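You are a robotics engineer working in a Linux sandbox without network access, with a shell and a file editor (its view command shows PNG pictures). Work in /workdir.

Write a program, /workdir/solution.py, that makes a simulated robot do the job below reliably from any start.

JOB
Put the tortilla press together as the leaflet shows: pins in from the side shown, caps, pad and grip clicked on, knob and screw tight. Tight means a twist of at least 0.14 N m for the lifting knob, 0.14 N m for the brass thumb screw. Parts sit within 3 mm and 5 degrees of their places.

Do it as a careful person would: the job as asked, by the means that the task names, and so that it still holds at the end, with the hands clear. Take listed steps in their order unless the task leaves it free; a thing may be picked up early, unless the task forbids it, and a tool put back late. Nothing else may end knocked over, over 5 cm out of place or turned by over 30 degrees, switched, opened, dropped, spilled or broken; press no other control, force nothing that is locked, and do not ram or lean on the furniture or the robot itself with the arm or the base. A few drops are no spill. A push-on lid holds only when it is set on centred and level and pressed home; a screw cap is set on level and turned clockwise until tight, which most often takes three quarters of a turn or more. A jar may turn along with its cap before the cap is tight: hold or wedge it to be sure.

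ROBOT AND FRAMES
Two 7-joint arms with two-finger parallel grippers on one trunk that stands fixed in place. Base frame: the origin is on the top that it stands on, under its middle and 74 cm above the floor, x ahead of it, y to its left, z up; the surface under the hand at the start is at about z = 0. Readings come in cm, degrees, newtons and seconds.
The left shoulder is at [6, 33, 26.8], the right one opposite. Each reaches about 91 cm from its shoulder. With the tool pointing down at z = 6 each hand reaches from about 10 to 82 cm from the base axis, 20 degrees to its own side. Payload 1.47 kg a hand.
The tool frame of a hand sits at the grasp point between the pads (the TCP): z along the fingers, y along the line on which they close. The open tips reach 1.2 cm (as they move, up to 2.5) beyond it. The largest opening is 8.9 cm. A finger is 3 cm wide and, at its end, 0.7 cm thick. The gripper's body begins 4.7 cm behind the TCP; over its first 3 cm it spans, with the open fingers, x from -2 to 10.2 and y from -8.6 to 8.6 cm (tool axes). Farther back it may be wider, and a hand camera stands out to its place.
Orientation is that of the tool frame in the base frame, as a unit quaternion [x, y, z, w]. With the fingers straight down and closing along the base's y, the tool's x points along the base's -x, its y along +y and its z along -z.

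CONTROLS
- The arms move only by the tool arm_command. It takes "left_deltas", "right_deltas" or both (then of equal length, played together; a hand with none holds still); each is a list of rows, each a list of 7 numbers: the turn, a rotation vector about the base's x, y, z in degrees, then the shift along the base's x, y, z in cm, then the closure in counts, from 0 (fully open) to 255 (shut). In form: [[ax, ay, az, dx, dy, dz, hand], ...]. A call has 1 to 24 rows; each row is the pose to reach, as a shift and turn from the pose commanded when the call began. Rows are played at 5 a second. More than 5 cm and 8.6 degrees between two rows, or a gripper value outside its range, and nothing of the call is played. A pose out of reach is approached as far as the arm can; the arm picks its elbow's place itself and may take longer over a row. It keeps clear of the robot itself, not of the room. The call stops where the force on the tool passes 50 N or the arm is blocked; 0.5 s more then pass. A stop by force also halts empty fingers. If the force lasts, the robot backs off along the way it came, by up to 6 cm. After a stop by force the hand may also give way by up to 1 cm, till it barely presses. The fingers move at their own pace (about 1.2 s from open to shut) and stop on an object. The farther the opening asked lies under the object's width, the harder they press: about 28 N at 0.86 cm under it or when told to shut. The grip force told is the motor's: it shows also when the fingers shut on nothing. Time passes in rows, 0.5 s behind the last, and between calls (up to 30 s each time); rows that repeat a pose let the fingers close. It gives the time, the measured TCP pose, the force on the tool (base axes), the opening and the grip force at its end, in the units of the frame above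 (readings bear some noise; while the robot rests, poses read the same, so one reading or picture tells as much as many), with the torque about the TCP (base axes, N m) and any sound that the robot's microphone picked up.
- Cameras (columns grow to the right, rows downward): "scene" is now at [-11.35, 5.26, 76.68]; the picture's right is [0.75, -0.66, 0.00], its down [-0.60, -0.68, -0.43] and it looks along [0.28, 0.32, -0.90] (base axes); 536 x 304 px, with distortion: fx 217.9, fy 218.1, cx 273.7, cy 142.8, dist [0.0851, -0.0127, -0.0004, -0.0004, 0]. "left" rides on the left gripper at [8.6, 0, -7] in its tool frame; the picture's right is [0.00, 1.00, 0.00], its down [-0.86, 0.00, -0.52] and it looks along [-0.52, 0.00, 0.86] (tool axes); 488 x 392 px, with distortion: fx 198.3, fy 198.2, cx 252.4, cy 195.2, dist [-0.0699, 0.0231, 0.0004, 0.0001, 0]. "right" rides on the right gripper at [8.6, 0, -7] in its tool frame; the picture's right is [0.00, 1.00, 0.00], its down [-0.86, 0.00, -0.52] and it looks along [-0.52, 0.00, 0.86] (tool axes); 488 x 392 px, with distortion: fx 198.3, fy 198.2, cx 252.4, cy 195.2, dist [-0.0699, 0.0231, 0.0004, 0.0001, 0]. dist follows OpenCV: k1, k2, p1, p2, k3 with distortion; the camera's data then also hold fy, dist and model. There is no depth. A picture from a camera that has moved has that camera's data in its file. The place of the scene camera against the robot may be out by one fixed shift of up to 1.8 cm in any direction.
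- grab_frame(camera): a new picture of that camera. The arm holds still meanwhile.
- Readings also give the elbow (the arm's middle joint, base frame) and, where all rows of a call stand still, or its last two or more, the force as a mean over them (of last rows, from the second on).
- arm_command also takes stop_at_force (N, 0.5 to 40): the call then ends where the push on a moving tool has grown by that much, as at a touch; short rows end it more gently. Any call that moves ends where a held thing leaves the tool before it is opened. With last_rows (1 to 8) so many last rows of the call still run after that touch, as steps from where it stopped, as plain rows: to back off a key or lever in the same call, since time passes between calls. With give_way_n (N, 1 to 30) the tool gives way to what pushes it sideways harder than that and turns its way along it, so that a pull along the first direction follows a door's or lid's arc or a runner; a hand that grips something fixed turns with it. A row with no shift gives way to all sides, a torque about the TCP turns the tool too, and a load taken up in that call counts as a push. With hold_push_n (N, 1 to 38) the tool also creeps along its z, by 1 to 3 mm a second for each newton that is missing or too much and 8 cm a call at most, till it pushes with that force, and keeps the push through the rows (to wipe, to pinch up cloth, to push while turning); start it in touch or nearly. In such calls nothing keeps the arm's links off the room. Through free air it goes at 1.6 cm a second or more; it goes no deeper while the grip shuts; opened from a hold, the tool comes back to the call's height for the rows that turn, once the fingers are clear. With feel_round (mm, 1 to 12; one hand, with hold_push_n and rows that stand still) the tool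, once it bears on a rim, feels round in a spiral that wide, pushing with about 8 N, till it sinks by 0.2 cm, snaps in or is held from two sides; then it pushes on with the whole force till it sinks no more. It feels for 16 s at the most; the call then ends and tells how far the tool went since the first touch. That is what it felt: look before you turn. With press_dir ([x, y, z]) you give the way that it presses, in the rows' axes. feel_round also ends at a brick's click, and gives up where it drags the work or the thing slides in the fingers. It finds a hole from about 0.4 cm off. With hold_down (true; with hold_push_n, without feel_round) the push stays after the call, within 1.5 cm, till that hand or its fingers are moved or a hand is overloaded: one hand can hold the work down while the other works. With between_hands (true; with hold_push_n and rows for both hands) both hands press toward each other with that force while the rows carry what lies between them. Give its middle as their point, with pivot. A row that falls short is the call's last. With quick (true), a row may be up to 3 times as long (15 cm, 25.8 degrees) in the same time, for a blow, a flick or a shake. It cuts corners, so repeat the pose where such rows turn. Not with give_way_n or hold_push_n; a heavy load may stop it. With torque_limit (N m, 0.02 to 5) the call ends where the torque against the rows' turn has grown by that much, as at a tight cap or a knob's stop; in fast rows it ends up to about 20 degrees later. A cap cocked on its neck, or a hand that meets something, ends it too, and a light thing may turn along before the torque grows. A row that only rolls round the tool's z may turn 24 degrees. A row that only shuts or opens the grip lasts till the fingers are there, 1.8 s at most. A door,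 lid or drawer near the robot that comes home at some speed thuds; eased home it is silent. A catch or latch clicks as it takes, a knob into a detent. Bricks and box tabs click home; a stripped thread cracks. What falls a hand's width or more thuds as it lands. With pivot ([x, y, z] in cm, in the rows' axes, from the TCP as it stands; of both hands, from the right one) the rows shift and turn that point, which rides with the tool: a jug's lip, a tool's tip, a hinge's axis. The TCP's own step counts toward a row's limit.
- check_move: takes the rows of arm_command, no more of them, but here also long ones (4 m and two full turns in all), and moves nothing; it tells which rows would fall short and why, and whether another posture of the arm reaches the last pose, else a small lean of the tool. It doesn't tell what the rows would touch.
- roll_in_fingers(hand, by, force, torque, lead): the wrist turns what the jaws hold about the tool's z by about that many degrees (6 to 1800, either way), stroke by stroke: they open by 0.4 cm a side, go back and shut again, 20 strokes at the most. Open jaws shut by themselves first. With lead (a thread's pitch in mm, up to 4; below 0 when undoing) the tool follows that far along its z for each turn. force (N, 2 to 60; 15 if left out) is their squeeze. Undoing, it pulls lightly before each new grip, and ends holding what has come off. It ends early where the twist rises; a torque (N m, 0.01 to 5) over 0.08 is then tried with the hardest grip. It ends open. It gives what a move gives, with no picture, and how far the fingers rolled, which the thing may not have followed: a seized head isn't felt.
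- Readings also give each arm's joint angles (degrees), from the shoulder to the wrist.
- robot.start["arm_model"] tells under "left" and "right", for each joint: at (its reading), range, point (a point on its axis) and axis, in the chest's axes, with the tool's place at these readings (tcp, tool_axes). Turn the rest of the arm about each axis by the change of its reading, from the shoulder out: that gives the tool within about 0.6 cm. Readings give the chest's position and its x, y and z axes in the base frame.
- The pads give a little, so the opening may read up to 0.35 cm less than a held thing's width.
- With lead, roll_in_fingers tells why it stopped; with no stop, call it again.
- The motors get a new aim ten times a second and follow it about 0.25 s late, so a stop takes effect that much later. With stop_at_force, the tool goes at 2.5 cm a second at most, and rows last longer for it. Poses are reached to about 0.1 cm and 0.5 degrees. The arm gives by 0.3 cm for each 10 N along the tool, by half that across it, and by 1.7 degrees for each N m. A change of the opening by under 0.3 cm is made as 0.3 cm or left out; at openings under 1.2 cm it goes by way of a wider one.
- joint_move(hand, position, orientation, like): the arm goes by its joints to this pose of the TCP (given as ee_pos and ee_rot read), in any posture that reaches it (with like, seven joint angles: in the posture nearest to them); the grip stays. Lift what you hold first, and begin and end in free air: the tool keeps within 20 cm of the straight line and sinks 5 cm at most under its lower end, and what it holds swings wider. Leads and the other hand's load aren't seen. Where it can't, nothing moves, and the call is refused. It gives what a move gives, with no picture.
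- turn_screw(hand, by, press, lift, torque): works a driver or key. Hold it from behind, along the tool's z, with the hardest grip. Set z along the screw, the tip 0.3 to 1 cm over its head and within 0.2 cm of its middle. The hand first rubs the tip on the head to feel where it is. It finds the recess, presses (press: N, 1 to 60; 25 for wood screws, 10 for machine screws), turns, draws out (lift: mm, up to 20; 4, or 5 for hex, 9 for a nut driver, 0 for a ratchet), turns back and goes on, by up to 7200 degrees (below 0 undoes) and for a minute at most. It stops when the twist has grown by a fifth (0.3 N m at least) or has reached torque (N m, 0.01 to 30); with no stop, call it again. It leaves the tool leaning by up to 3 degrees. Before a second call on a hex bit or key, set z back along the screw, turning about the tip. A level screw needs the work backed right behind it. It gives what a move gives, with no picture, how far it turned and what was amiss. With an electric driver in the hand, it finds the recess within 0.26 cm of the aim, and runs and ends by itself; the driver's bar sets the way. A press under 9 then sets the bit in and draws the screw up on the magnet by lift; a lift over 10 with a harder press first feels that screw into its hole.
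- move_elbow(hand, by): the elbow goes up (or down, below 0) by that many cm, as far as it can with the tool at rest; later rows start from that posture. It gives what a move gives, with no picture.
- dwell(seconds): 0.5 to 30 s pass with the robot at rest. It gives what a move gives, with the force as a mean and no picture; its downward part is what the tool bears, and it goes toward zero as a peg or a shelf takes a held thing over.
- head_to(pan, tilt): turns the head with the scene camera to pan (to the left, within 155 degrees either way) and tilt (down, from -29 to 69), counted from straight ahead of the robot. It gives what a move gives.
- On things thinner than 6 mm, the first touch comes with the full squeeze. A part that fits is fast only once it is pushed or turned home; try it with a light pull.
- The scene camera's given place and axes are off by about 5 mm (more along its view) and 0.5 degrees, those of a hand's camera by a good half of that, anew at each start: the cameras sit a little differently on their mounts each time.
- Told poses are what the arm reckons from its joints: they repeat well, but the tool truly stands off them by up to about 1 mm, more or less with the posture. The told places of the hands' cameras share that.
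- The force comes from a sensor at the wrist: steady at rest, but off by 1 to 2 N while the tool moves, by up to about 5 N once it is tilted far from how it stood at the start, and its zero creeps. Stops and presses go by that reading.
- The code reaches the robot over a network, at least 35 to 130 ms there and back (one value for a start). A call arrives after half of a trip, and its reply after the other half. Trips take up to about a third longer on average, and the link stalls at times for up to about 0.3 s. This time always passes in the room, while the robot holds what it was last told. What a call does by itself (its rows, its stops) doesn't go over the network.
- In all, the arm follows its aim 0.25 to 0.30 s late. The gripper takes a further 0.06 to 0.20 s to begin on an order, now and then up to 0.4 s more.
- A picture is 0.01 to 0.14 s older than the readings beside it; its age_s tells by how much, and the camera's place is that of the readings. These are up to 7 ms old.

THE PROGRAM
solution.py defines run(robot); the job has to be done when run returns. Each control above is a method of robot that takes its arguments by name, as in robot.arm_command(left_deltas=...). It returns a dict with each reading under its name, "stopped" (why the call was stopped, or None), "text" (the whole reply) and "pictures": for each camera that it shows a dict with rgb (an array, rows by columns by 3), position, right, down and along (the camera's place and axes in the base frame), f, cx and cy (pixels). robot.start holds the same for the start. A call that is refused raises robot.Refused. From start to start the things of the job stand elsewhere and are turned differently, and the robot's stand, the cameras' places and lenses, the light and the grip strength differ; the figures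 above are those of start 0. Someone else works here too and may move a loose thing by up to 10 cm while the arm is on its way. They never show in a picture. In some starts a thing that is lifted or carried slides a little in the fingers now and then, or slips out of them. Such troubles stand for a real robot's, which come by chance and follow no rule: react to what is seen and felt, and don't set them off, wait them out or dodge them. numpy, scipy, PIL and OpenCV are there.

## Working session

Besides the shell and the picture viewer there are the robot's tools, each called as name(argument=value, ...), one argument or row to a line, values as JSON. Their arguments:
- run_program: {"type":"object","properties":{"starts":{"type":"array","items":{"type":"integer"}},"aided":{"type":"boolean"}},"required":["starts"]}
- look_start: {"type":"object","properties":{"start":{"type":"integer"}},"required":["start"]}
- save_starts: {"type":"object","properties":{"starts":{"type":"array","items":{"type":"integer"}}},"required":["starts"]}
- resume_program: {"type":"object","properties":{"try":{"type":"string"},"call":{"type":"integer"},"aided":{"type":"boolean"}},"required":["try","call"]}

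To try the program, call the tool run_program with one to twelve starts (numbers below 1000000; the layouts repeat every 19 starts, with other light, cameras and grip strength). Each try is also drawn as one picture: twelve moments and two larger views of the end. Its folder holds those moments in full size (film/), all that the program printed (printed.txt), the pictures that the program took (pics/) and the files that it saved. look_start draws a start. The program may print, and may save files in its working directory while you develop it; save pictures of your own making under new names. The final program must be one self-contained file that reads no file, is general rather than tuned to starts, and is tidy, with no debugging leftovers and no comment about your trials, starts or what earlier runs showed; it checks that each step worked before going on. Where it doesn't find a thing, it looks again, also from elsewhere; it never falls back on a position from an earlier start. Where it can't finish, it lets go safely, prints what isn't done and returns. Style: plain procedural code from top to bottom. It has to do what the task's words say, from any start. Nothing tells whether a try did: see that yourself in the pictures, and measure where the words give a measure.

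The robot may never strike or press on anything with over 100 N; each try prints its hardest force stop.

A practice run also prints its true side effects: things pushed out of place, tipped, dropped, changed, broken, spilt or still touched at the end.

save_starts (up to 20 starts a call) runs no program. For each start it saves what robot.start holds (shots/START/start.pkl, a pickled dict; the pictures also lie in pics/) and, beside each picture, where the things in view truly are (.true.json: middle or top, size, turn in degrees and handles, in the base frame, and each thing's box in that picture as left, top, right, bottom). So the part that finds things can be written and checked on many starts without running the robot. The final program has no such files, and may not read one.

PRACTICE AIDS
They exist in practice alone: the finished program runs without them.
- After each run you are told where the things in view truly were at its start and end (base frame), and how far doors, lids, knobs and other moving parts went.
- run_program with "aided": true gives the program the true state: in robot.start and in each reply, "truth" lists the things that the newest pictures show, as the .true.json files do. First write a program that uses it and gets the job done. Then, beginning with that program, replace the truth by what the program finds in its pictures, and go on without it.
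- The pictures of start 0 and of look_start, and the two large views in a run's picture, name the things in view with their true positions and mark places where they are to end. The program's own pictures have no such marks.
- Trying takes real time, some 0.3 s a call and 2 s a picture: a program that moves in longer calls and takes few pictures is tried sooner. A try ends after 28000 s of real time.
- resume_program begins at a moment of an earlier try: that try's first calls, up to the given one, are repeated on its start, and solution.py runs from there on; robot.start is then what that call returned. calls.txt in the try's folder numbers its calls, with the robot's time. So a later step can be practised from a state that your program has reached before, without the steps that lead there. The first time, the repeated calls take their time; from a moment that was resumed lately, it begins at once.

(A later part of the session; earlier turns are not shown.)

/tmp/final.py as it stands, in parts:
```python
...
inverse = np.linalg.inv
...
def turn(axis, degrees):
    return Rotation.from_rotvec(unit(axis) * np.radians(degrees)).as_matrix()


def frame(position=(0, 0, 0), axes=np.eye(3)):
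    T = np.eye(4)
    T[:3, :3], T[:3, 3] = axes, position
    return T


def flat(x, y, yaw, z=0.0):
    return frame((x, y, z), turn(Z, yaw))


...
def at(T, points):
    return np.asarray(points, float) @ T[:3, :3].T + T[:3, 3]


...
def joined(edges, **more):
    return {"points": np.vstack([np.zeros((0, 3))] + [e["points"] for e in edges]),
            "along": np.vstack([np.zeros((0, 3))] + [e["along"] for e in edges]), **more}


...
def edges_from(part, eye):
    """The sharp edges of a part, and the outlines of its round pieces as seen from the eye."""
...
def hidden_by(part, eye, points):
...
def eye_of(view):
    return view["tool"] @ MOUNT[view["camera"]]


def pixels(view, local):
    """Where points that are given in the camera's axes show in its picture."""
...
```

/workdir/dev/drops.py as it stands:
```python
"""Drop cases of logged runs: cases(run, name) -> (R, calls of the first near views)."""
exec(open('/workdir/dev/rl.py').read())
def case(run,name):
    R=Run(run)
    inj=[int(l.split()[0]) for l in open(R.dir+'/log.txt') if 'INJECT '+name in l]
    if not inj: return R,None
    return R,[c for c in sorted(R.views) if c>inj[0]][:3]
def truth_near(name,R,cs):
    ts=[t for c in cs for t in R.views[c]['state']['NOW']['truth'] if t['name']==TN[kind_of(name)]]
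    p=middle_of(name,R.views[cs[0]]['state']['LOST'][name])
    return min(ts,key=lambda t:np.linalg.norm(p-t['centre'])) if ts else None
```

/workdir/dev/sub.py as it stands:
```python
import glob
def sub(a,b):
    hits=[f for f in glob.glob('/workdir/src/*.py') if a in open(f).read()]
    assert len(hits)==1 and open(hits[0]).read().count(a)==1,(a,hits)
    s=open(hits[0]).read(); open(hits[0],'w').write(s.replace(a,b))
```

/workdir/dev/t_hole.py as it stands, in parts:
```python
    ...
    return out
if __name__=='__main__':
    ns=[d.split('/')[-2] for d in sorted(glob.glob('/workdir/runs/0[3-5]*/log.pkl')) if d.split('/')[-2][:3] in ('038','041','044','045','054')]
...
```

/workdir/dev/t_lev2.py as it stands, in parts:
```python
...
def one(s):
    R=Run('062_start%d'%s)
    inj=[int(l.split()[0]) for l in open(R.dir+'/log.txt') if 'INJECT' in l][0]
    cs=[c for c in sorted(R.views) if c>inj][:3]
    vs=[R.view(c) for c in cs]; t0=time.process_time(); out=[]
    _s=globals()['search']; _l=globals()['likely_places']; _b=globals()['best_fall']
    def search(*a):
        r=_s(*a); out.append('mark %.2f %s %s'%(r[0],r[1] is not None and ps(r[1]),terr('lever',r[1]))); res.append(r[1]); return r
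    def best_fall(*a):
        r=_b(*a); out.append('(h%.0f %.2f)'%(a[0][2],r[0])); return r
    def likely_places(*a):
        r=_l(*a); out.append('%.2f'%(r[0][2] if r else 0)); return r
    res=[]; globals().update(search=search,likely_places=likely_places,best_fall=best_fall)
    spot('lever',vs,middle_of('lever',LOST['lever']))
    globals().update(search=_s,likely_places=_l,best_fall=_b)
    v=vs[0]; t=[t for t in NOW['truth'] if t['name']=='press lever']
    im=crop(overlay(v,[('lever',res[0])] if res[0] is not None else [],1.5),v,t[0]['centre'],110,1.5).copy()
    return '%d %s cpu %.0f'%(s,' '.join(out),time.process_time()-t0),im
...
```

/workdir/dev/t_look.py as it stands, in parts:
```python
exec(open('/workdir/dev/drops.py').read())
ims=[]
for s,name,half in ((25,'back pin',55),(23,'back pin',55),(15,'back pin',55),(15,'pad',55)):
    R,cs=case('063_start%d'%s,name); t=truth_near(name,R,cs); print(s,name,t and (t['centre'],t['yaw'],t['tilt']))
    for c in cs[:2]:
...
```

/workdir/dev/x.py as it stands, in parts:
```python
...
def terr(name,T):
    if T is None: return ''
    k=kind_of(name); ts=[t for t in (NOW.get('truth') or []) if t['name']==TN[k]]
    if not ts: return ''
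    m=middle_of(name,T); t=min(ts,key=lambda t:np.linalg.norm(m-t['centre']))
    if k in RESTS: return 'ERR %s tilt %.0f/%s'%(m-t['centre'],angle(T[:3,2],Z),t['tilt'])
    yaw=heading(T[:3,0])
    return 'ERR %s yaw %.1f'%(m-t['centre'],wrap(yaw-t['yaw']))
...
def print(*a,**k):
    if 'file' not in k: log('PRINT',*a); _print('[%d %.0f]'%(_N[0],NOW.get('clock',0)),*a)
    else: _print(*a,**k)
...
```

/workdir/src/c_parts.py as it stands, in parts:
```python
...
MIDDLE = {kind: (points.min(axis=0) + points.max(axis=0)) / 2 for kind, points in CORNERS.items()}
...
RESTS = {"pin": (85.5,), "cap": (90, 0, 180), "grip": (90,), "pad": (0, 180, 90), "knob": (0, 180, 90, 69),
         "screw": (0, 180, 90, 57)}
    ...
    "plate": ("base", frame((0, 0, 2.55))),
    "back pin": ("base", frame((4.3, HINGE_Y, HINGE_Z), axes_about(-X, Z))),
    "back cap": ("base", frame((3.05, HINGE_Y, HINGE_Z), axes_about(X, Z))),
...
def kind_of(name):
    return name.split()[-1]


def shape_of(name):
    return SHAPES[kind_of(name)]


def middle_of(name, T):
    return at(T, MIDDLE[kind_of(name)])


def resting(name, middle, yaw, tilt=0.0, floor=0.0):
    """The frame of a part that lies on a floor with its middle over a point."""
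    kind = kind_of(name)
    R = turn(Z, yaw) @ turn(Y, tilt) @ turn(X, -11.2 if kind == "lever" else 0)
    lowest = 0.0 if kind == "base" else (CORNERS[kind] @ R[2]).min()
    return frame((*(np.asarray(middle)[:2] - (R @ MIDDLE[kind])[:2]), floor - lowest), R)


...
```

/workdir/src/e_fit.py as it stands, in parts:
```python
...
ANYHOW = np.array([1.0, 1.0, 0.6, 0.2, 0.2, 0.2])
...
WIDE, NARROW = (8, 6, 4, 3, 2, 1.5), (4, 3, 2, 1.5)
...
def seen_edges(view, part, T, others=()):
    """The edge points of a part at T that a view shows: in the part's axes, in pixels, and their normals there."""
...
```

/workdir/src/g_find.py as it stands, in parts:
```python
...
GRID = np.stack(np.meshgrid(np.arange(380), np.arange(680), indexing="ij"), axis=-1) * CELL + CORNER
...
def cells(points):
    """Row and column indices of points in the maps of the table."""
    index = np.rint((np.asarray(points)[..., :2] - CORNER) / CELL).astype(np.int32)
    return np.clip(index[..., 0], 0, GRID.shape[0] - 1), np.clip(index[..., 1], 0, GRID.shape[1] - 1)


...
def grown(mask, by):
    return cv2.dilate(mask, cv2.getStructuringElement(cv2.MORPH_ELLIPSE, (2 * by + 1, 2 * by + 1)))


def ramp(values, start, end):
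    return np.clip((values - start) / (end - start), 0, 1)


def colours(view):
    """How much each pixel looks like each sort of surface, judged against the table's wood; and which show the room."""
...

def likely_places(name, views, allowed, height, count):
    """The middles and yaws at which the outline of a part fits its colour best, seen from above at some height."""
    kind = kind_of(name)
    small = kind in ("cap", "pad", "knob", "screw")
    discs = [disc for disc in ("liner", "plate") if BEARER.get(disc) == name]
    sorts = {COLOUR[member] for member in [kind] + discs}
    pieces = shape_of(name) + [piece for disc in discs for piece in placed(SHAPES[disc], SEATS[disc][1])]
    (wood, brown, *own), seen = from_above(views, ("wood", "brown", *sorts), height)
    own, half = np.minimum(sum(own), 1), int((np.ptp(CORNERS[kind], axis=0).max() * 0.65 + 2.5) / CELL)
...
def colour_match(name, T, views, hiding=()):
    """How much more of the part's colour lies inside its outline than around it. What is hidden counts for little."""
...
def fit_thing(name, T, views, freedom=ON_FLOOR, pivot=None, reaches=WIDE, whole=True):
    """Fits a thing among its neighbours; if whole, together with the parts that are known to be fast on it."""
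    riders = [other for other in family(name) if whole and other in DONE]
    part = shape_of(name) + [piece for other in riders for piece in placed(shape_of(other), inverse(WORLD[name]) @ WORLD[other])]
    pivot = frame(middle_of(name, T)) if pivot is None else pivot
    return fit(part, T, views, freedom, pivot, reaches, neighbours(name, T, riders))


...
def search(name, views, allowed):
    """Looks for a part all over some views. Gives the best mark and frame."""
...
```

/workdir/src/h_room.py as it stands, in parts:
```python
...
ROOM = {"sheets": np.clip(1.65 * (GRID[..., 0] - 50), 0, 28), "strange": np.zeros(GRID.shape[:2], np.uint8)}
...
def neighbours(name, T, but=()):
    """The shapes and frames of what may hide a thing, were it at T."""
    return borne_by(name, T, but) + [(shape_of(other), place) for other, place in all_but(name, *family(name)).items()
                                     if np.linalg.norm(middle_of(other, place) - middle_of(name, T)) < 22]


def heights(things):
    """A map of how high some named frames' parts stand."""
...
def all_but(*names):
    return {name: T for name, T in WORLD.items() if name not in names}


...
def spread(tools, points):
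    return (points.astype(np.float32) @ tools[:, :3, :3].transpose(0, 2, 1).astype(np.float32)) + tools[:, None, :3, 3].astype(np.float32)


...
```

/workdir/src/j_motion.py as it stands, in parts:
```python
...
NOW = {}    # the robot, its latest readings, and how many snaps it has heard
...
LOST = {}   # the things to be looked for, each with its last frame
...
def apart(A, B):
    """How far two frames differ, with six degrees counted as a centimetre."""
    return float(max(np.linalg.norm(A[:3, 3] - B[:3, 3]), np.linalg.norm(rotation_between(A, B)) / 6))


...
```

View /workdir/v/a.png

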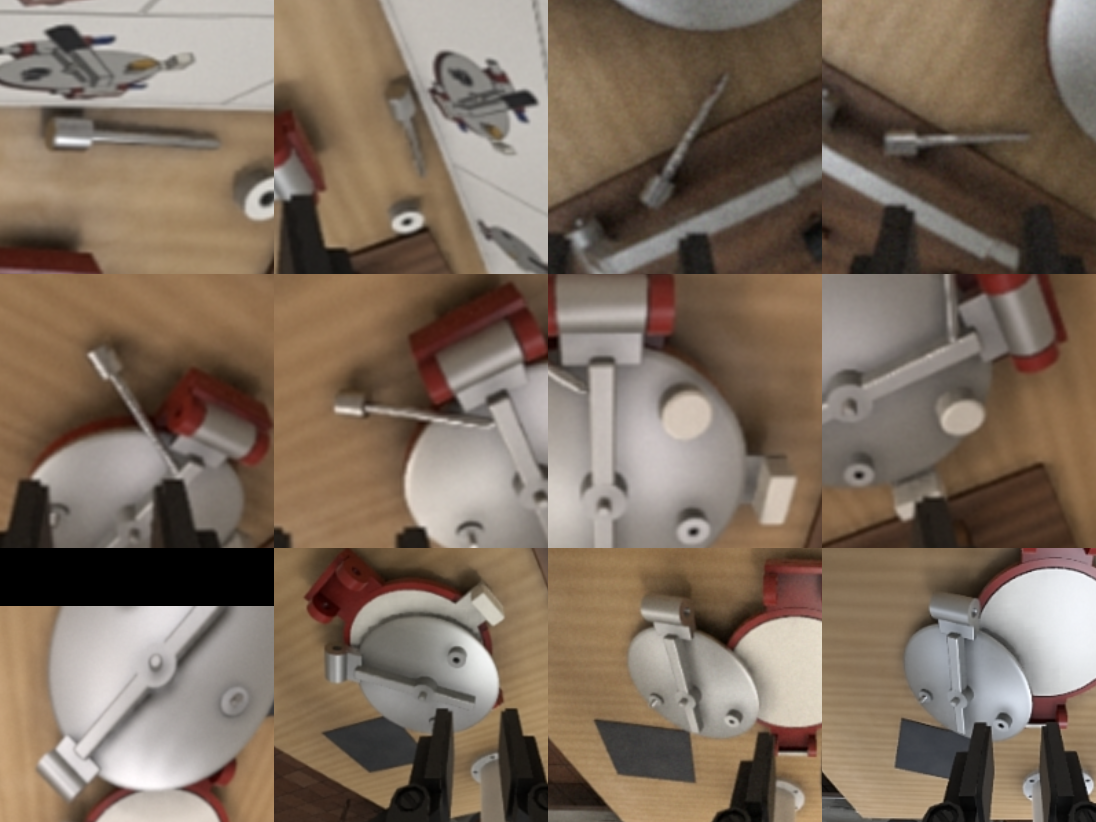

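```bash
cd /workdir
cat > /tmp/ed4.py <<'EOF'
exec(open('/workdir/dev/sub.py').read())
import re
s=open('/workdir/src/g_find.py').read()
s=re.sub(r'def best_fall\(.*?\n\n\n','',s,flags=re.S,count=1)
open('/workdir/src/g_find.py','w').write(s)
# back to the plain colour search
old=open('/workdir/old/src_058/g_find.py').read()
cur=open('/workdir/src/g_find.py').read()
def fn(t,n): return re.search(r'def %s\(.*?\n\n\n'%n,t,flags=re.S)[0]
for n in ('likely_places','search'): cur=cur.replace(fn(cur,n),fn(old,n))
open('/workdir/src/g_find.py','w').write(cur)
EOF
python3 /tmp/ed4.py; cat > src/g_fines.py <<'EOF'
# ---------------------------------------------------------------- finding fallen parts by their edges

SLOPES = np.array([turn(Z, way)[:2, 0] * slope for slope in (0.07, 0.14, 0.22, 0.3, 0.4, 0.5) for way in range(0, 360, 30)] + [(0, 0)], np.float32)


def sectors(vectors):
    """In which of twelve directions some lines of a picture run."""
    return np.rint(np.arctan2(vectors[..., 1], vectors[..., 0]) * 12 / np.pi).astype(np.int32) % 12


def new_edges(view, name):
    """For each direction, a picture of the edges that run so and belong to nothing whose place is known."""
    image, things = view["soft"], [(shape_of(other), T) for other, T in all_but(name).items()]
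    across, down = (cv2.Sobel(image, -1, *order) / np.sqrt(image.mean(axis=2, keepdims=True) + 25) * 1.25 for order in ((1, 0), (0, 1)))
    a, b, c = (across * across).sum(axis=2), (across * down).sum(axis=2), (down * down).sum(axis=2)
    strength, run = ramp(np.sqrt(a + c), 3, 8) * colours(view)["room"], np.arctan2(2 * b, a - c) * 6 / np.pi + 6
    known = np.zeros((12, *run.shape), np.uint8)
    for part, T in things:
        _, uv, normals = seen_edges(view, part, T, [thing for thing in things if thing[1] is not T])
        known[(sectors(normals) + 6) % 12, *np.rint(uv).astype(int).T[::-1]] = 1
    return np.array([strength * ramp(abs((run - k + 6) % 12 - 6), 1.6, 0.8) * (1 - grown(known[[k - 1, k, k - 11]].max(axis=0), 2))
                     for k in range(12)], np.float32)


def edge_worth(view, edges, reach):
    """What it counts to have an edge within reach (pixels), less what the clutter round about would give by chance."""
    near = [cv2.GaussianBlur(grown(layer, reach), (0, 0), reach / 2) for layer in edges]
    return np.array([np.pad((layer - cv2.blur(layer, (41, 41)))[1:-1, 1:-1], 1) for layer in near])


def edge_score(view, worth, frames, points, along):
    """For each of some frames, the mean worth of the edges that some points of a part meet there."""
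    local = inverse(eye_of(view)) @ frames
    uv, ahead = (pixels(view, spread(local, spots)) for spots in (points, points + 0.1 * along))
    columns, rows = np.clip(np.rint(uv), 0, np.array(worth.shape[:0:-1]) - 1).astype(np.int32).transpose(2, 0, 1)
    return worth[sectors(ahead - uv), rows, columns].mean(axis=1)


def settled(name, frames, top):
    """Raises and tips some frames of a part till it rests on a map of heights."""
    outline = joined(shape_of(name))["points"]
    outline = np.vstack([outline[::len(outline) // 40], np.outer(np.arange(1, 7) * (kind_of(name) == "pin"), Z), MIDDLE[kind_of(name)]])
    points = spread(frames, outline)
    needs, middles = top[cells(points)] - points[..., 2], points[:, -1]
    lifts = (needs[..., None] - (points[..., :2] - middles[:, None, :2]) @ SLOPES.T).max(axis=1)
    best = (lifts + 0.3 * np.linalg.norm(SLOPES, axis=1)).argmin(axis=1)
    tips = Rotation.from_rotvec(np.cross(np.c_[np.arctan(SLOPES[best]), 0 * best], Z)).as_matrix()
    frames = frames.copy()
    frames[:, :3, :3] = tips @ frames[:, :3, :3]
    frames[:, :3, 3] = middles + np.outer(lifts[np.arange(len(best)), best], Z) - frames[:, :3, :3] @ outline[-1]
    return frames


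def search_fallen(name, views, allowed):
    """Looks for a part in all the ways in which it may have come to rest, also on other things. Gives the best mark and frame."""
    kind, part, top = kind_of(name), shape_of(name), heights(all_but(name))
    edges = [new_edges(view, name) for view in views]
    coarse, fine = ([edge_worth(view, layers, reach) for view, layers in zip(views, edges)] for reach in (3, 1))
    spots, tries = GRID[::3, ::3][allowed[::3, ::3]], []
    for tilt in RESTS.get(kind, (0, 85, -85) if kind == "lever" else (0,)):
        rest = resting(name, (0, 0), 0, tilt)
        points, along = edges_from(part, at(inverse(rest), 50 * Z))
        shown = np.flatnonzero(~hidden_by(part, at(inverse(rest), 50 * Z), points))
        shown = shown[::len(shown) // 45 + 1]
        for yaw in [0] if kind in RESTS and tilt in (0, 180) else range(0, 360, 10):
            frames = np.tile(flat(0, 0, yaw) @ rest, (len(spots), 1, 1))
            frames[:, :2, 3] += spots
            frames = settled(name, frames, top)
            scores = sum(edge_score(view, worth, frames, points[shown], along[shown]) for view, worth in zip(views, coarse))
            tries += [(scores[best], frames[best]) for best in np.argsort(-scores)[:6]]
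    starts, found = [], [(0.0, None)]
    for score, T in sorted(tries, key=lambda tried: -tried[0]):
        if len(starts) < 14 and all(apart(T, other) > 1.2 for other in starts):
            starts.append(T)
            T, share = fit_thing(name, T, views, ANYHOW, reaches=WIDE[1:])
            met = [worth[(sectors(normals) + 6) % 12, *np.rint(uv).astype(int).T[::-1]]
                   for view, worth in zip(views, fine) for _, uv, normals in [seen_edges(view, part, T, neighbours(name, T))]]
            met = np.concatenate(met)
            found.append((met.sum() / (len(met) + 30), T, score, share, len(met)))
    return sorted(found, key=lambda tried: -tried[0])


EOF
sed -i 's/turn(Z, yaw) @ turn(Y, tilt) @ turn(X, -11.2 if kind == "lever" else 0)/turn(Z, yaw) @ turn(Y, tilt) @ turn(X, -11.2 if kind == "lever" and not tilt else 0)/' src/c_parts.py
cat > dev/t_fall.py <<'EOF'
exec(open('/workdir/dev/drops.py').read())
from multiprocessing import Pool
def one(a):
    run,name=a
    R,cs=case(run,name)
    if not cs: return None
    t=truth_near(name,R,cs); vs=[R.view(c) for c in cs]; t0=time.process_time(); NOW['truth']=[t] if t else []
    near=middle_of(name,LOST[name]); allowed=(GRID[...,0]>-5)&(ROOM['sheets']<8)&(np.linalg.norm(GRID-near[:2],axis=-1)<20)
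    f=search_fallen(name,vs,allowed)
    ok=lambda T: T is not None and t and np.linalg.norm(middle_of(name,T)-t['centre'])<1.2
    b=f[0]; w=[x for x in f if not ok(x[1])][0]
    return '%s %s best %.2f sc %.2f sh %.2f col %.2f %s | wrong %.2f %s cpu %.0f'%(run[2:].replace('_start',' '),name,b[0],b[2],b[3],colour_match(name,b[1],vs),terr(name,b[1]),w[0],w[1] is not None and 'sh %.2f d %.1f'%(w[3],np.linalg.norm(middle_of(name,w[1])-t['centre'])),time.process_time()-t0)
S=(12,13,14,15,16,17,18,19,20,21,23,25)
C={'pin':[('063_start%d'%s,'back pin') for s in (15,23,25)]+[('063_start15','pad')],'plate':[('063_start%d'%s,'plate') for s in S],'liner':[('063_start%d'%s,'liner') for s in S],'lever':[('062_start%d'%s,'lever') for s in (0,2,3,4,8,9)]}
if __name__=='__main__':
  with Pool(2) as p:
    for r in p.imap(one,[c for k in sys.argv[1:] for c in C[k]]):
        if r: print(r,flush=True)
EOF
ls src; OMP_NUM_THREADS=1 python3 dev/t_fall.py pin plate lever
```

```text
a_head.py
b_shapes.py
c_parts.py
d_fit.py
e_fit.py
f_arms.py
g_find.py
g_fines.py
h_room.py
i_plan.py
j_motion.py
k_watch.py
l_steps.py
m_secure.py
n_run.py
3 15 back pin best 0.48 sc 1.30 sh 0.72 col 0.82 ERR [-0.02  0.04 -0.07] tilt 113/64 | wrong 0.40 sh 0.29 d 20.0 cpu 3
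3 23 back pin best 0.33 sc 0.79 sh 0.62 col -0.01 ERR [ 1.48  0.85 -0.06] tilt 96/101 | wrong 0.33 sh 0.62 d 1.7 cpu 3
3 25 back pin best 0.41 sc 1.01 sh 0.27 col -0.00 ERR [-24.28  22.91  -0.89] tilt 85/94 | wrong 0.41 sh 0.27 d 33.4 cpu 3
3 15 pad best 0.58 sc 1.45 sh 0.88 col 0.39 ERR [ 0.03  0.09 -0.  ] tilt 6/6 | wrong 0.28 sh 0.61 d 12.9 cpu 3
3 12 plate best 0.20 sc 0.43 sh 0.27 col 0.76 ERR [ 2.57  1.57 -0.2 ] yaw 171.7 | wrong 0.20 sh 0.27 d 3.0 cpu 4
3 13 plate best 0.40 sc 1.03 sh 0.49 col 0.63 ERR [-0.05 -0.03 -0.47] yaw 3.3 | wrong 0.21 sh 0.36 d 2.6 cpu 3
3 14 plate best 0.49 sc 1.20 sh 0.61 col 0.74 ERR [-0.07  0.08 -0.17] yaw 0.9 | wrong 0.20 sh 0.35 d 1.5 cpu 4
3 15 plate best 0.46 sc 1.20 sh 0.60 col 0.57 ERR [-0.01 -0.05 -0.56] yaw 1.0 | wrong 0.27 sh 0.40 d 1.7 cpu 4
3 16 plate best 0.38 sc 0.94 sh 0.52 col 0.68 ERR [ 0.13 -0.2  -0.76] yaw 1.8 | wrong 0.21 sh 0.42 d 1.4 cpu 4
3 17 plate best 0.48 sc 1.26 sh 0.77 col 0.72 ERR [-0.01  0.03  0.03] yaw 0.1 | wrong 0.23 sh 0.33 d 2.6 cpu 4
3 18 plate best 0.60 sc 1.55 sh 0.89 col 0.97 ERR [ 0.02 -0.1   0.03] yaw 0.2 | wrong 0.29 sh 0.49 d 3.0 cpu 3
3 19 plate best 0.46 sc 1.12 sh 0.73 col 0.76 ERR [ 0.04  0.09 -0.22] yaw 2.3 | wrong 0.22 sh 0.46 d 1.3 cpu 4
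3 20 plate best 0.44 sc 1.02 sh 0.84 col 0.88 ERR [ 0.03 -0.12 -0.15] yaw 0.2 | wrong 0.15 sh 0.41 d 1.4 cpu 4
3 21 plate best 0.22 sc 0.58 sh 0.46 col 0.56 ERR [-0.47 -0.14 -0.7 ] yaw -3.9 | wrong 0.16 sh 0.44 d 1.4 cpu 3
3 23 plate best 0.52 sc 1.12 sh 0.87 col 0.93 ERR [-0.04 -0.1  -0.02] yaw 0.2 | wrong 0.26 sh 0.54 d 2.7 cpu 3
3 25 plate best 0.56 sc 1.12 sh 0.82 col 0.96 ERR [ 0.03  0.06 -0.1 ] yaw -0.4 | wrong 0.28 sh 0.46 d 2.8 cpu 3
2 0 lever best 0.19 sc 0.56 sh 0.56 col 0.27 ERR [-0.13  1.23 -1.71] yaw 6.6 | wrong 0.19 sh 0.56 d 2.1 cpu 7
2 2 lever best 0.51 sc 1.03 sh 0.82 col 0.66 ERR [ 0.01 -0.02 -0.  ] yaw -0.4 | wrong 0.33 sh 0.64 d 1.3 cpu 7
2 3 lever best 0.18 sc 0.59 sh 0.47 col 0.23 ERR [-0.46  1.24 -1.71] yaw 4.5 | wrong 0.18 sh 0.47 d 2.2 cpu 6
2 4 lever best 0.34 sc 0.72 sh 0.69 col 0.57 ERR [0.42 0.35 0.11] yaw -0.5 | wrong 0.26 sh 0.47 d 2.3 cpu 7
2 8 lever best 0.28 sc 0.69 sh 0.60 col 0.47 ERR [-0.45  1.61 -2.28] yaw 9.6 | wrong 0.28 sh 0.60 d 2.8 cpu 7
2 9 lever best 0.45 sc 0.76 sh 0.84 col 0.69 ERR [-0.04 -0.02 -0.09] yaw -2.6 | wrong 0.14 sh 0.36 d 25.1 cpu 7
```

```bash
cd /workdir && cp old/solution_059.py solution.py && md5sum solution.py && ls src dev old | head -200 && wc -c src/*.py
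```

```text
2acea3db4ec2b9294118043779886852  solution.py
dev:
cam.py
dimfit.py
drop.py
drops.py
e1.py
e10.py
e11.py
e12.py
e13.py
e14.py
e15.py
e16.py
e2.py
e20.py
e21.py
e22.py
e3.py
e4.py
e40.py
e41.py
e42.py
e5.py
e50.py
e6.py
e60.py
e61.py
e62.py
e63.py
e64.py
e65.py
e66.py
e7.py
e70.py
e71.py
e72.py
e73.py
e8.py
e9.py
ed.py
emb.py
end047.txt
f1.py
f2.py
f3.py
f4.py
f5.py
f6.py
f7.py
g1.py
g2.py
g3.py
g4.py
g5.py
g6.py
g7.py
g8.py
g9.py
kin.py
lay.py
lg.sh
lib0.py
logs.py
mk.sh
mont.py
mounts21.pkl
ov.py
p1.py
p2.py
p3.py
rl.py
sub.py
t117.py
t117b.py
t117c.py
t_136.py
t_17.py
t_art.py
t_bear3.py
t_bearer.py
t_bearer2.py
t_c.py
t_caps.py
t_chk.py
t_end.py
t_endtxt.py
t_fall.py
t_flip.py
t_flip2.py
t_hinge.py
t_hole.py
t_hole2.py
t_leaf.py
t_lev.py
t_lev2.py
t_linyaw.py
t_load.py
t_load2.py
t_look.py
t_mount.py
t_mount2.py
t_pin.py
t_pl.py
t_plan.py
t_plan2.py
t_search.py
t_seat.py
ul.py
view.py
x.py

old:
f_motion_old.py
solution_047.py
solution_059.py
solution_final.py
src1
src2
src_027
src_032
src_036
src_038
src_041
src_044
src_045
src_047
src_054
src_058
x_old.py

src:
a_head.py
b_shapes.py
c_parts.py
d_fit.py
e_fit.py
f_arms.py
g_find.py
g_fines.py
h_room.py
i_plan.py
j_motion.py
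k_watch.py
l_steps.py
m_secure.py
n_run.py
  1640 src/a_head.py
  4468 src/b_shapes.py
  8571 src/c_parts.py
  3112 src/d_fit.py
  5536 src/e_fit.py
  3657 src/f_arms.py
 13187 src/g_find.py
  5111 src/g_fines.py
  5858 src/h_room.py
 16436 src/i_plan.py
  8694 src/j_motion.py
 11188 src/k_watch.py
 10498 src/l_steps.py
  8659 src/m_secure.py
  2230 src/n_run.py
108845 total
```

```bash
cd /workdir && cat src/g_fines.py && cat src/k_watch.py
```

```text
# ---------------------------------------------------------------- finding fallen parts by their edges

SLOPES = np.array([turn(Z, way)[:2, 0] * slope for slope in (0.07, 0.14, 0.22, 0.3, 0.4, 0.5) for way in range(0, 360, 30)] + [(0, 0)], np.float32)


def sectors(vectors):
    """In which of twelve directions some lines of a picture run."""
    return np.rint(np.arctan2(vectors[..., 1], vectors[..., 0]) * 12 / np.pi).astype(np.int32) % 12


def new_edges(view, name):
    """For each direction, a picture of the edges that run so and belong to nothing whose place is known."""
    image, things = view["soft"], [(shape_of(other), T) for other, T in all_but(name).items()]
    across, down = (cv2.Sobel(image, -1, *order) / np.sqrt(image.mean(axis=2, keepdims=True) + 25) * 1.25 for order in ((1, 0), (0, 1)))
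    a, b, c = (across * across).sum(axis=2), (across * down).sum(axis=2), (down * down).sum(axis=2)
    strength, run = ramp(np.sqrt(a + c), 3, 8) * colours(view)["room"], np.arctan2(2 * b, a - c) * 6 / np.pi + 6
    known = np.zeros((12, *run.shape), np.uint8)
    for part, T in things:
        _, uv, normals = seen_edges(view, part, T, [thing for thing in things if thing[1] is not T])
        known[(sectors(normals) + 6) % 12, *np.rint(uv).astype(int).T[::-1]] = 1
    return np.array([strength * ramp(abs((run - k + 6) % 12 - 6), 1.6, 0.8) * (1 - grown(known[[k - 1, k, k - 11]].max(axis=0), 2))
                     for k in range(12)], np.float32)


def edge_worth(view, edges, reach):
    """What it counts to have an edge within reach (pixels), less what the clutter round about would give by chance."""
    near = [cv2.GaussianBlur(grown(layer, reach), (0, 0), reach / 2) for layer in edges]
    return np.array([np.pad((layer - cv2.blur(layer, (41, 41)))[1:-1, 1:-1], 1) for layer in near])


def edge_score(view, worth, frames, points, along):
    """For each of some frames, the mean worth of the edges that some points of a part meet there."""
    local = inverse(eye_of(view)) @ frames
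    uv, ahead = (pixels(view, spread(local, spots)) for spots in (points, points + 0.1 * along))
    columns, rows = np.clip(np.rint(uv), 0, np.array(worth.shape[:0:-1]) - 1).astype(np.int32).transpose(2, 0, 1)
    return worth[sectors(ahead - uv), rows, columns].mean(axis=1)


def settled(name, frames, top):
    """Raises and tips some frames of a part till it rests on a map of heights."""
    outline = joined(shape_of(name))["points"]
    outline = np.vstack([outline[::len(outline) // 40], np.outer(np.arange(1, 7) * (kind_of(name) == "pin"), Z), MIDDLE[kind_of(name)]])
    points = spread(frames, outline)
    needs, middles = top[cells(points)] - points[..., 2], points[:, -1]
    lifts = (needs[..., None] - (points[..., :2] - middles[:, None, :2]) @ SLOPES.T).max(axis=1)
    best = (lifts + 0.3 * np.linalg.norm(SLOPES, axis=1)).argmin(axis=1)
    tips = Rotation.from_rotvec(np.cross(np.c_[np.arctan(SLOPES[best]), 0 * best], Z)).as_matrix()
    frames = frames.copy()
    frames[:, :3, :3] = tips @ frames[:, :3, :3]
    frames[:, :3, 3] = middles + np.outer(lifts[np.arange(len(best)), best], Z) - frames[:, :3, :3] @ outline[-1]
    return frames


def search_fallen(name, views, allowed):
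    """Looks for a part in all the ways in which it may have come to rest, also on other things. Gives the best mark and frame."""
    kind, part, top = kind_of(name), shape_of(name), heights(all_but(name))
    edges = [new_edges(view, name) for view in views]
    coarse, fine = ([edge_worth(view, layers, reach) for view, layers in zip(views, edges)] for reach in (3, 1))
    spots, tries = GRID[::3, ::3][allowed[::3, ::3]], []
    for tilt in RESTS.get(kind, (0, 85, -85) if kind == "lever" else (0,)):
        rest = resting(name, (0, 0), 0, tilt)
        points, along = edges_from(part, at(inverse(rest), 50 * Z))
        shown = np.flatnonzero(~hidden_by(part, at(inverse(rest), 50 * Z), points))
        shown = shown[::len(shown) // 45 + 1]
        for yaw in [0] if kind in RESTS and tilt in (0, 180) else range(0, 360, 10):
            frames = np.tile(flat(0, 0, yaw) @ rest, (len(spots), 1, 1))
            frames[:, :2, 3] += spots
            frames = settled(name, frames, top)
            scores = sum(edge_score(view, worth, frames, points[shown], along[shown]) for view, worth in zip(views, coarse))
            tries += [(scores[best], frames[best]) for best in np.argsort(-scores)[:6]]
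    starts, found = [], [(0.0, None)]
    for score, T in sorted(tries, key=lambda tried: -tried[0]):
        if len(starts) < 14 and all(apart(T, other) > 1.2 for other in starts):
            starts.append(T)
            T, share = fit_thing(name, T, views, ANYHOW, reaches=WIDE[1:])
            met = [worth[(sectors(normals) + 6) % 12, *np.rint(uv).astype(int).T[::-1]]
                   for view, worth in zip(views, fine) for _, uv, normals in [seen_edges(view, part, T, neighbours(name, T))]]
            met = np.concatenate(met)
            found.append((met.sum() / (len(met) + 30), T, score, share, len(met)))
    return sorted(found, key=lambda tried: -tried[0])


# ---------------------------------------------------------------- keeping track of the parts

# The places and leans from which the table is surveyed. The right arm stays stretched: its elbow has little room.
SURVEY = {"right": ((41, -12, -5), (28, 2, 8), (32, 12, -15)), "left": ((27, 78, -15), (30, 57, -15), (30, 35, -15))}
# The least and the most that a part's colour counts for when it is checked in its place.
COLOUR_WORTH = {"base": (0.35, 0.35), "pad": (0.1, 0.4), "lever": (0.08, 0.4), "pin": (-1, 0.55)}
SURE = {"base": 1.0, "board": 1.2, "liner": 1.2, "plate": 1.1}   # marks that a search must reach; for other parts less will do


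def survey(count):
    """Pictures of the whole table; each count has other viewpoints. The first also tell how the cameras sit."""
    views = []
    for hand, spots in SURVEY.items():
        for (x, y, lean), opening in zip(spots, (OPEN_GAP, 5.0, 2.0)):
            travel(hand, pointing_down((x + 5 * (count % 3), y, 34), 10 + 25 * (count % 3) * np.sign(y), lean))
            set_gap(hand, opening)
            views.append(look(hand))
        if count == 0:
            MOUNT[hand] = fit_mount(views[-3:])[0]
    return views


def views_of(point, distance):
    """Pictures of a point's surroundings from three sides."""
    yaws = np.arange(0, 360, 30)
    tools = np.array([pointing_down((*point[:2], 0), yaw, lean) @ frame((2, 0, -distance)) for yaw in yaws for lean in (-10, 10, -30)])
    costs = {hand: strain(hand, tools, (gap(hand),), obstacles()) for hand in ([LOAD["hand"]] if LOAD else HANDS)}
    hand, views = min(costs, key=lambda hand: np.sort(costs[hand])[:12].clip(0, 30).sum()), []
    while len(views) < 3 and np.isfinite(costs[hand].min()):
        best = costs[hand].argmin()
        costs[hand][abs(wrap(np.repeat(yaws, 3) - yaws[best // 3])) < 50] = np.inf
        travel(hand, tools[best])
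        views.append(look(hand))
    return views


def hinge_viewpoint(hand, T, end):
    """The tool frame near a given one that shows most of a hinge and of the base's rim past the fingers and their load."""
    shifts = np.array(list(itertools.product(range(-18, 19, 3), range(-18, 19, 3), (4, 8))))
    tools, maps = np.array([shifted(T, shift) for shift in shifts]), obstacles()
    lugs = [(x, end * y, z) for x in (-LUG_X, LUG_X) for y, z in ((8.4, 3.0), (HINGE_Y, 4.8), (10.8, 3.6), (11.4, 3.3))]
    spots = spread(inverse(tools), at(WORLD["base"], [*lugs, *ring((0, 0, 2.5), Z, 7.8)["points"][::30]])).reshape(-1, 3)
    local, hiding = at(inverse(MOUNT[hand]), spots), finger_shapes(gap(hand)) + (placed(shape_of(LOAD["name"]), LOAD["frame"]) if LOAD else [])
    shown = (abs(local[:, :2]) < local[:, 2:] * [1.05, 0.85]).all(axis=1) & ~hidden_by(hiding, MOUNT[hand][:3, 3], spots)
    worth = (shown / np.linalg.norm(local, axis=1)).reshape(len(tools), -1).mean(axis=1)
    points = spread(tools, hand_points(hand))
    clear = np.minimum(headroom(points, maps[2]), room_from_robot(hand, points)) > 0.8
    costs = np.minimum(strain(hand, tools, (gap(hand),), maps), 50) + 100 * ~clear + 0.05 * np.linalg.norm(shifts, axis=1)
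    return tools[(costs - 300 * worth).argmin()]


def spot(name, views, near=None):
    """Searches some views for a lost thing, and notes where it is if they show it."""
    others = all_but(name, *family(name))
    if kind_of(name) not in ("base", "board"):
        colour = COLOUR[kind_of(name)]
        alike = {"white": ("white", "metal"), "metal": ("white", "metal")}.get(colour, (colour,))
        others = {other: T for other, T in others.items() if near is None and other != "board" or COLOUR[kind_of(other)] in alike}
    if near is not None and NOW["troubles"] > 1:
        others = {other: T for other, T in others.items() if other not in ("liner", "plate") or other not in DONE}
    allowed = (GRID[..., 0] > -5) & (ROOM["sheets"] < 8) & ~footprint(others, 0.6)
    if near is not None:
        allowed &= np.linalg.norm(GRID - near[:2], axis=-1) < 16
    elif name != "board" and "board" in WORLD:
        allowed &= GRID[..., 1] > WORLD["board"][1, 3] - 38
    mark, T = search(name, views, allowed) if views else (0, None)
    if mark > SURE.get(name, 0.85) - 0.07 * np.clip(NOW["troubles"] - 1, 0, 5):
        last, known = LOST.pop(name), name == "grip" or kind_of(name) == "cap" and name in LAID
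        put(name, T @ END_FOR_END[kind_of(name)] if known and T[:3, 2] @ last[:3, 2] < -0.3 else T)
    if name == "board" and name in WORLD and not family(name) and not DONE:
        for part, place in CRADLES.items():
            WORLD[part], BEARER[part] = WORLD[name] @ place, name


def find(name):
    """Looks for a thing on its seat if it was last about there, else round that place, then all over the table."""
    if LOST[name] is not None:
        point = middle_of(name, LOST[name])
        views, bearer = views_of(point, 21), SEATS.get(name, (None,))[0]
        near = bearer in WORLD and np.linalg.norm(point - middle_of(name, seat_of(name))) < LEAD_IN[kind_of(name)]
        if near and NOW["troubles"] % 4 != 3 and on_seat(name, views):
            BEARER[name] = bearer
            del LOST[name]
        else:
            spot(name, views, point)
    if name in LOST and not LOAD:
        views, NOW["surveys"] = survey(NOW["surveys"]), NOW["surveys"] + 1
        for thing in list(LOST):
            spot(thing, views)
        if not LOST:
            map_room(views)
    if name in LOST:
        if LOAD:
            LOAD["misses"] = np.inf
        raise Trouble("the %s can't be found" % name)


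def inspect(name):
    """Looks at a loose round part from close by, to tell how it lies."""
    point = middle_of(name, WORLD[name])
    forget(name)
    spot(name, views_of(point, 12), point)
    if name in LOST:
        find(name)
    if np.linalg.norm(middle_of(name, WORLD[name]) - point) < 3:
        INSPECTED.add(name)


def refit(name, views, freedom=IN_PLACE, pivot=None, starts=NEARBY, enough=0.72):
    """Fits a thing that should be about where it was last seen. Tells whether it is."""
    mark, share, T = 0.0, 0.0, None
    for start in starts:
        if share < enough:
            fitted, met = fit_thing(name, WORLD[name] @ start, views, freedom, pivot)
            colour = np.clip(colour_match(name, fitted, views), *COLOUR_WORTH.get(kind_of(name), (-1, 0.4)))
            mark, share, T = max((mark, share, T), (met + colour, met, fitted), key=lambda found: found[0])
    found = mark > 0.76 - 0.015 * min(NOW["troubles"], 4)
    if found:
        put(name, T)
    return found


def standing_out(name):
    """How far a round part stands out from its seat, along its z."""
    return at(inverse(seat_of(name)), middle_of(name, WORLD[name]))[2] - MIDDLE[kind_of(name)][2]


def on_seat(name, views):
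    """Looks for a part on its seat or, if it is round, on the last of its way there. Tells whether it is there."""
    kind, before = kind_of(name), WORLD.get(name)
    put(name, seat_of(name))
    if kind in HANDLES:
        found = refit(name, views, IN_PLACE * [1, 1, 2, 6, 3, 3])
    else:
        backs = [frame(Z * back) for back in np.arange(0, LEAD_IN[kind] - 0.55, 0.8 if LEAD_IN[kind] > 2 else 0.5)]
        found = refit(name, views, ON_AXIS, WORLD[name] @ frame(MIDDLE[kind]), backs, 1.0)
        found = found and -0.45 < standing_out(name) < ENTRY[kind][0] + 0.7
    if not found and before is None:
        del WORLD[name]
    return found


def check_loose(name, views):
    """Makes sure where a part lies that is about to be taken."""
    kind, T = kind_of(name), WORLD[name]
    if BEARER.get(name) == "board":
        if len(views) == 1 and not refit("board", views, ON_FLOOR):
            lose("board", "has been moved")
        T = WORLD["board"] @ CRADLES[name] if len(views) == 1 else T
        freedom = IN_PLACE * [1, 1, 0.1, 0.3, 0.3, 1.5] * (2 if kind == "lever" else 1)
    else:
        freedom = ON_FLOOR * ([1, 1, 3, 8, 8, 1] if kind in ("liner", "plate", "lever") else 1)
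    T = fit_thing(name, T, views, freedom)[0]
    shown = [len(seen_edges(view, shape_of(name), T, neighbours(name, T))[0]) for view in views]
    clear = views[-1] if shown[-1] > 0.4 * shown[0] else views[0]
    if judged(name, T, [clear], freedom / 100, NARROW[-1:])[0] < (0.55 if kind == "pin" else 0.68) - 0.03 * min(NOW["troubles"], 6):
        FAILED.extend([(clear["camera"], clear["tool"])] * (NOW["troubles"] > 0))
        lose(name, "is not where it was")
    put(name, T)


def check_bearer(name, views):
    """Makes sure where a part's seat is: first by the whole press, then by the seat's bearer, which may have some play."""
    for other in SEATS:
        if other in DONE:
            put(other, seat_of(other))
    bearer, before = SEATS[name][0], WORLD["base"]
    pivot = frame(seat_of(name)[:3, 3], before[:3, :3])
    if not refit("base", views, IN_PLACE, pivot):
        lose("base", "has been moved")
    steady = apart(before, WORLD["base"]) < 0.7
    if bearer == "base":
        hinge = WORLD["base"] @ frame(Y * HINGE_Y)
        starts = [hinge @ flat(0, 0, yaw) @ frame(-Y * HINGE_Y) for yaw in ((0, 1.5, -1.5) if "plate" in DONE else (0,))]
        fits = [fit_thing("base", T, views, IN_PLACE / 2, pivot, NARROW, whole=False) for T in starts + [before] * steady]
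        put("base", fits[np.argmax([share + 0.03 * (count == len(starts)) for count, (_, share) in enumerate(fits)])][0])
    else:
        if steady:
            put("base", before)
        hinge = WORLD["base"] @ frame((0, HINGE_Y if bearer == "plate" else -HINGE_Y, HINGE_Z))
        refit(bearer, views, HINGED, hinge, [flat(0, 0, yaw) for yaw in (0, 2, -2)])


def swap_ends():
    """Notes that the held part is the other way round than it seemed, and has to be put down."""
    swap = END_FOR_END.get(kind_of(LOAD["name"]), np.eye(4))
    LOAD.update({key: LOAD[key] @ swap for key in ("taken", "frame", "lay")}, misses=np.inf)


def check_load(views):
    """Makes sure how the held part sits in the fingers: as it was taken, unless it has clearly slid down."""
    name, hand = LOAD["name"], LOAD["hand"]
    down = unit(-tool(hand)[2, :3] * [1, 0, 1])
    pivot = frame(Z * (tip_reach(gap(hand)) - 0.7), np.column_stack([np.cross(Y, down), Y, down]))
    squashed = np.diag([1, min(1, gap(hand) / 2.12) if name == "grip" else 1, 1, 1])
    fits = [fit(shape_of(name), shifted(squashed @ LOAD["taken"], down * drop), views, SLID if drop else AS_TAKEN, pivot, NARROW, held=True)
            for drop in (0, 0.3, 0.6, 0.9, 1.2)]
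    T, share = max(fits[1:], key=lambda found: found[1])
    if share < fits[0][1] + (0.22 if kind_of(name) in ("pin", "screw") else 0.13):
        T, share = fits[0]
    if share < 0.48 - 0.03 * NOW["troubles"]:
        LOAD["misses"] = np.inf
        raise Trouble("the %s has turned in the fingers" % name)
    T = inverse(squashed) @ T
    LOAD["frame"] = frame(T[:3, 3], Rotation.from_matrix(T[:3, :3]).as_matrix())
    for view in views:
        view["loads"] = [(shape_of(name), view["tool"] @ LOAD["frame"])]
    if NOW["troubles"] < 8 and ends_match(name, load_frame(), views[-1:]) < -0.25:
        swap_ends()
        raise Trouble("the %s is held the wrong way round" % name)
```

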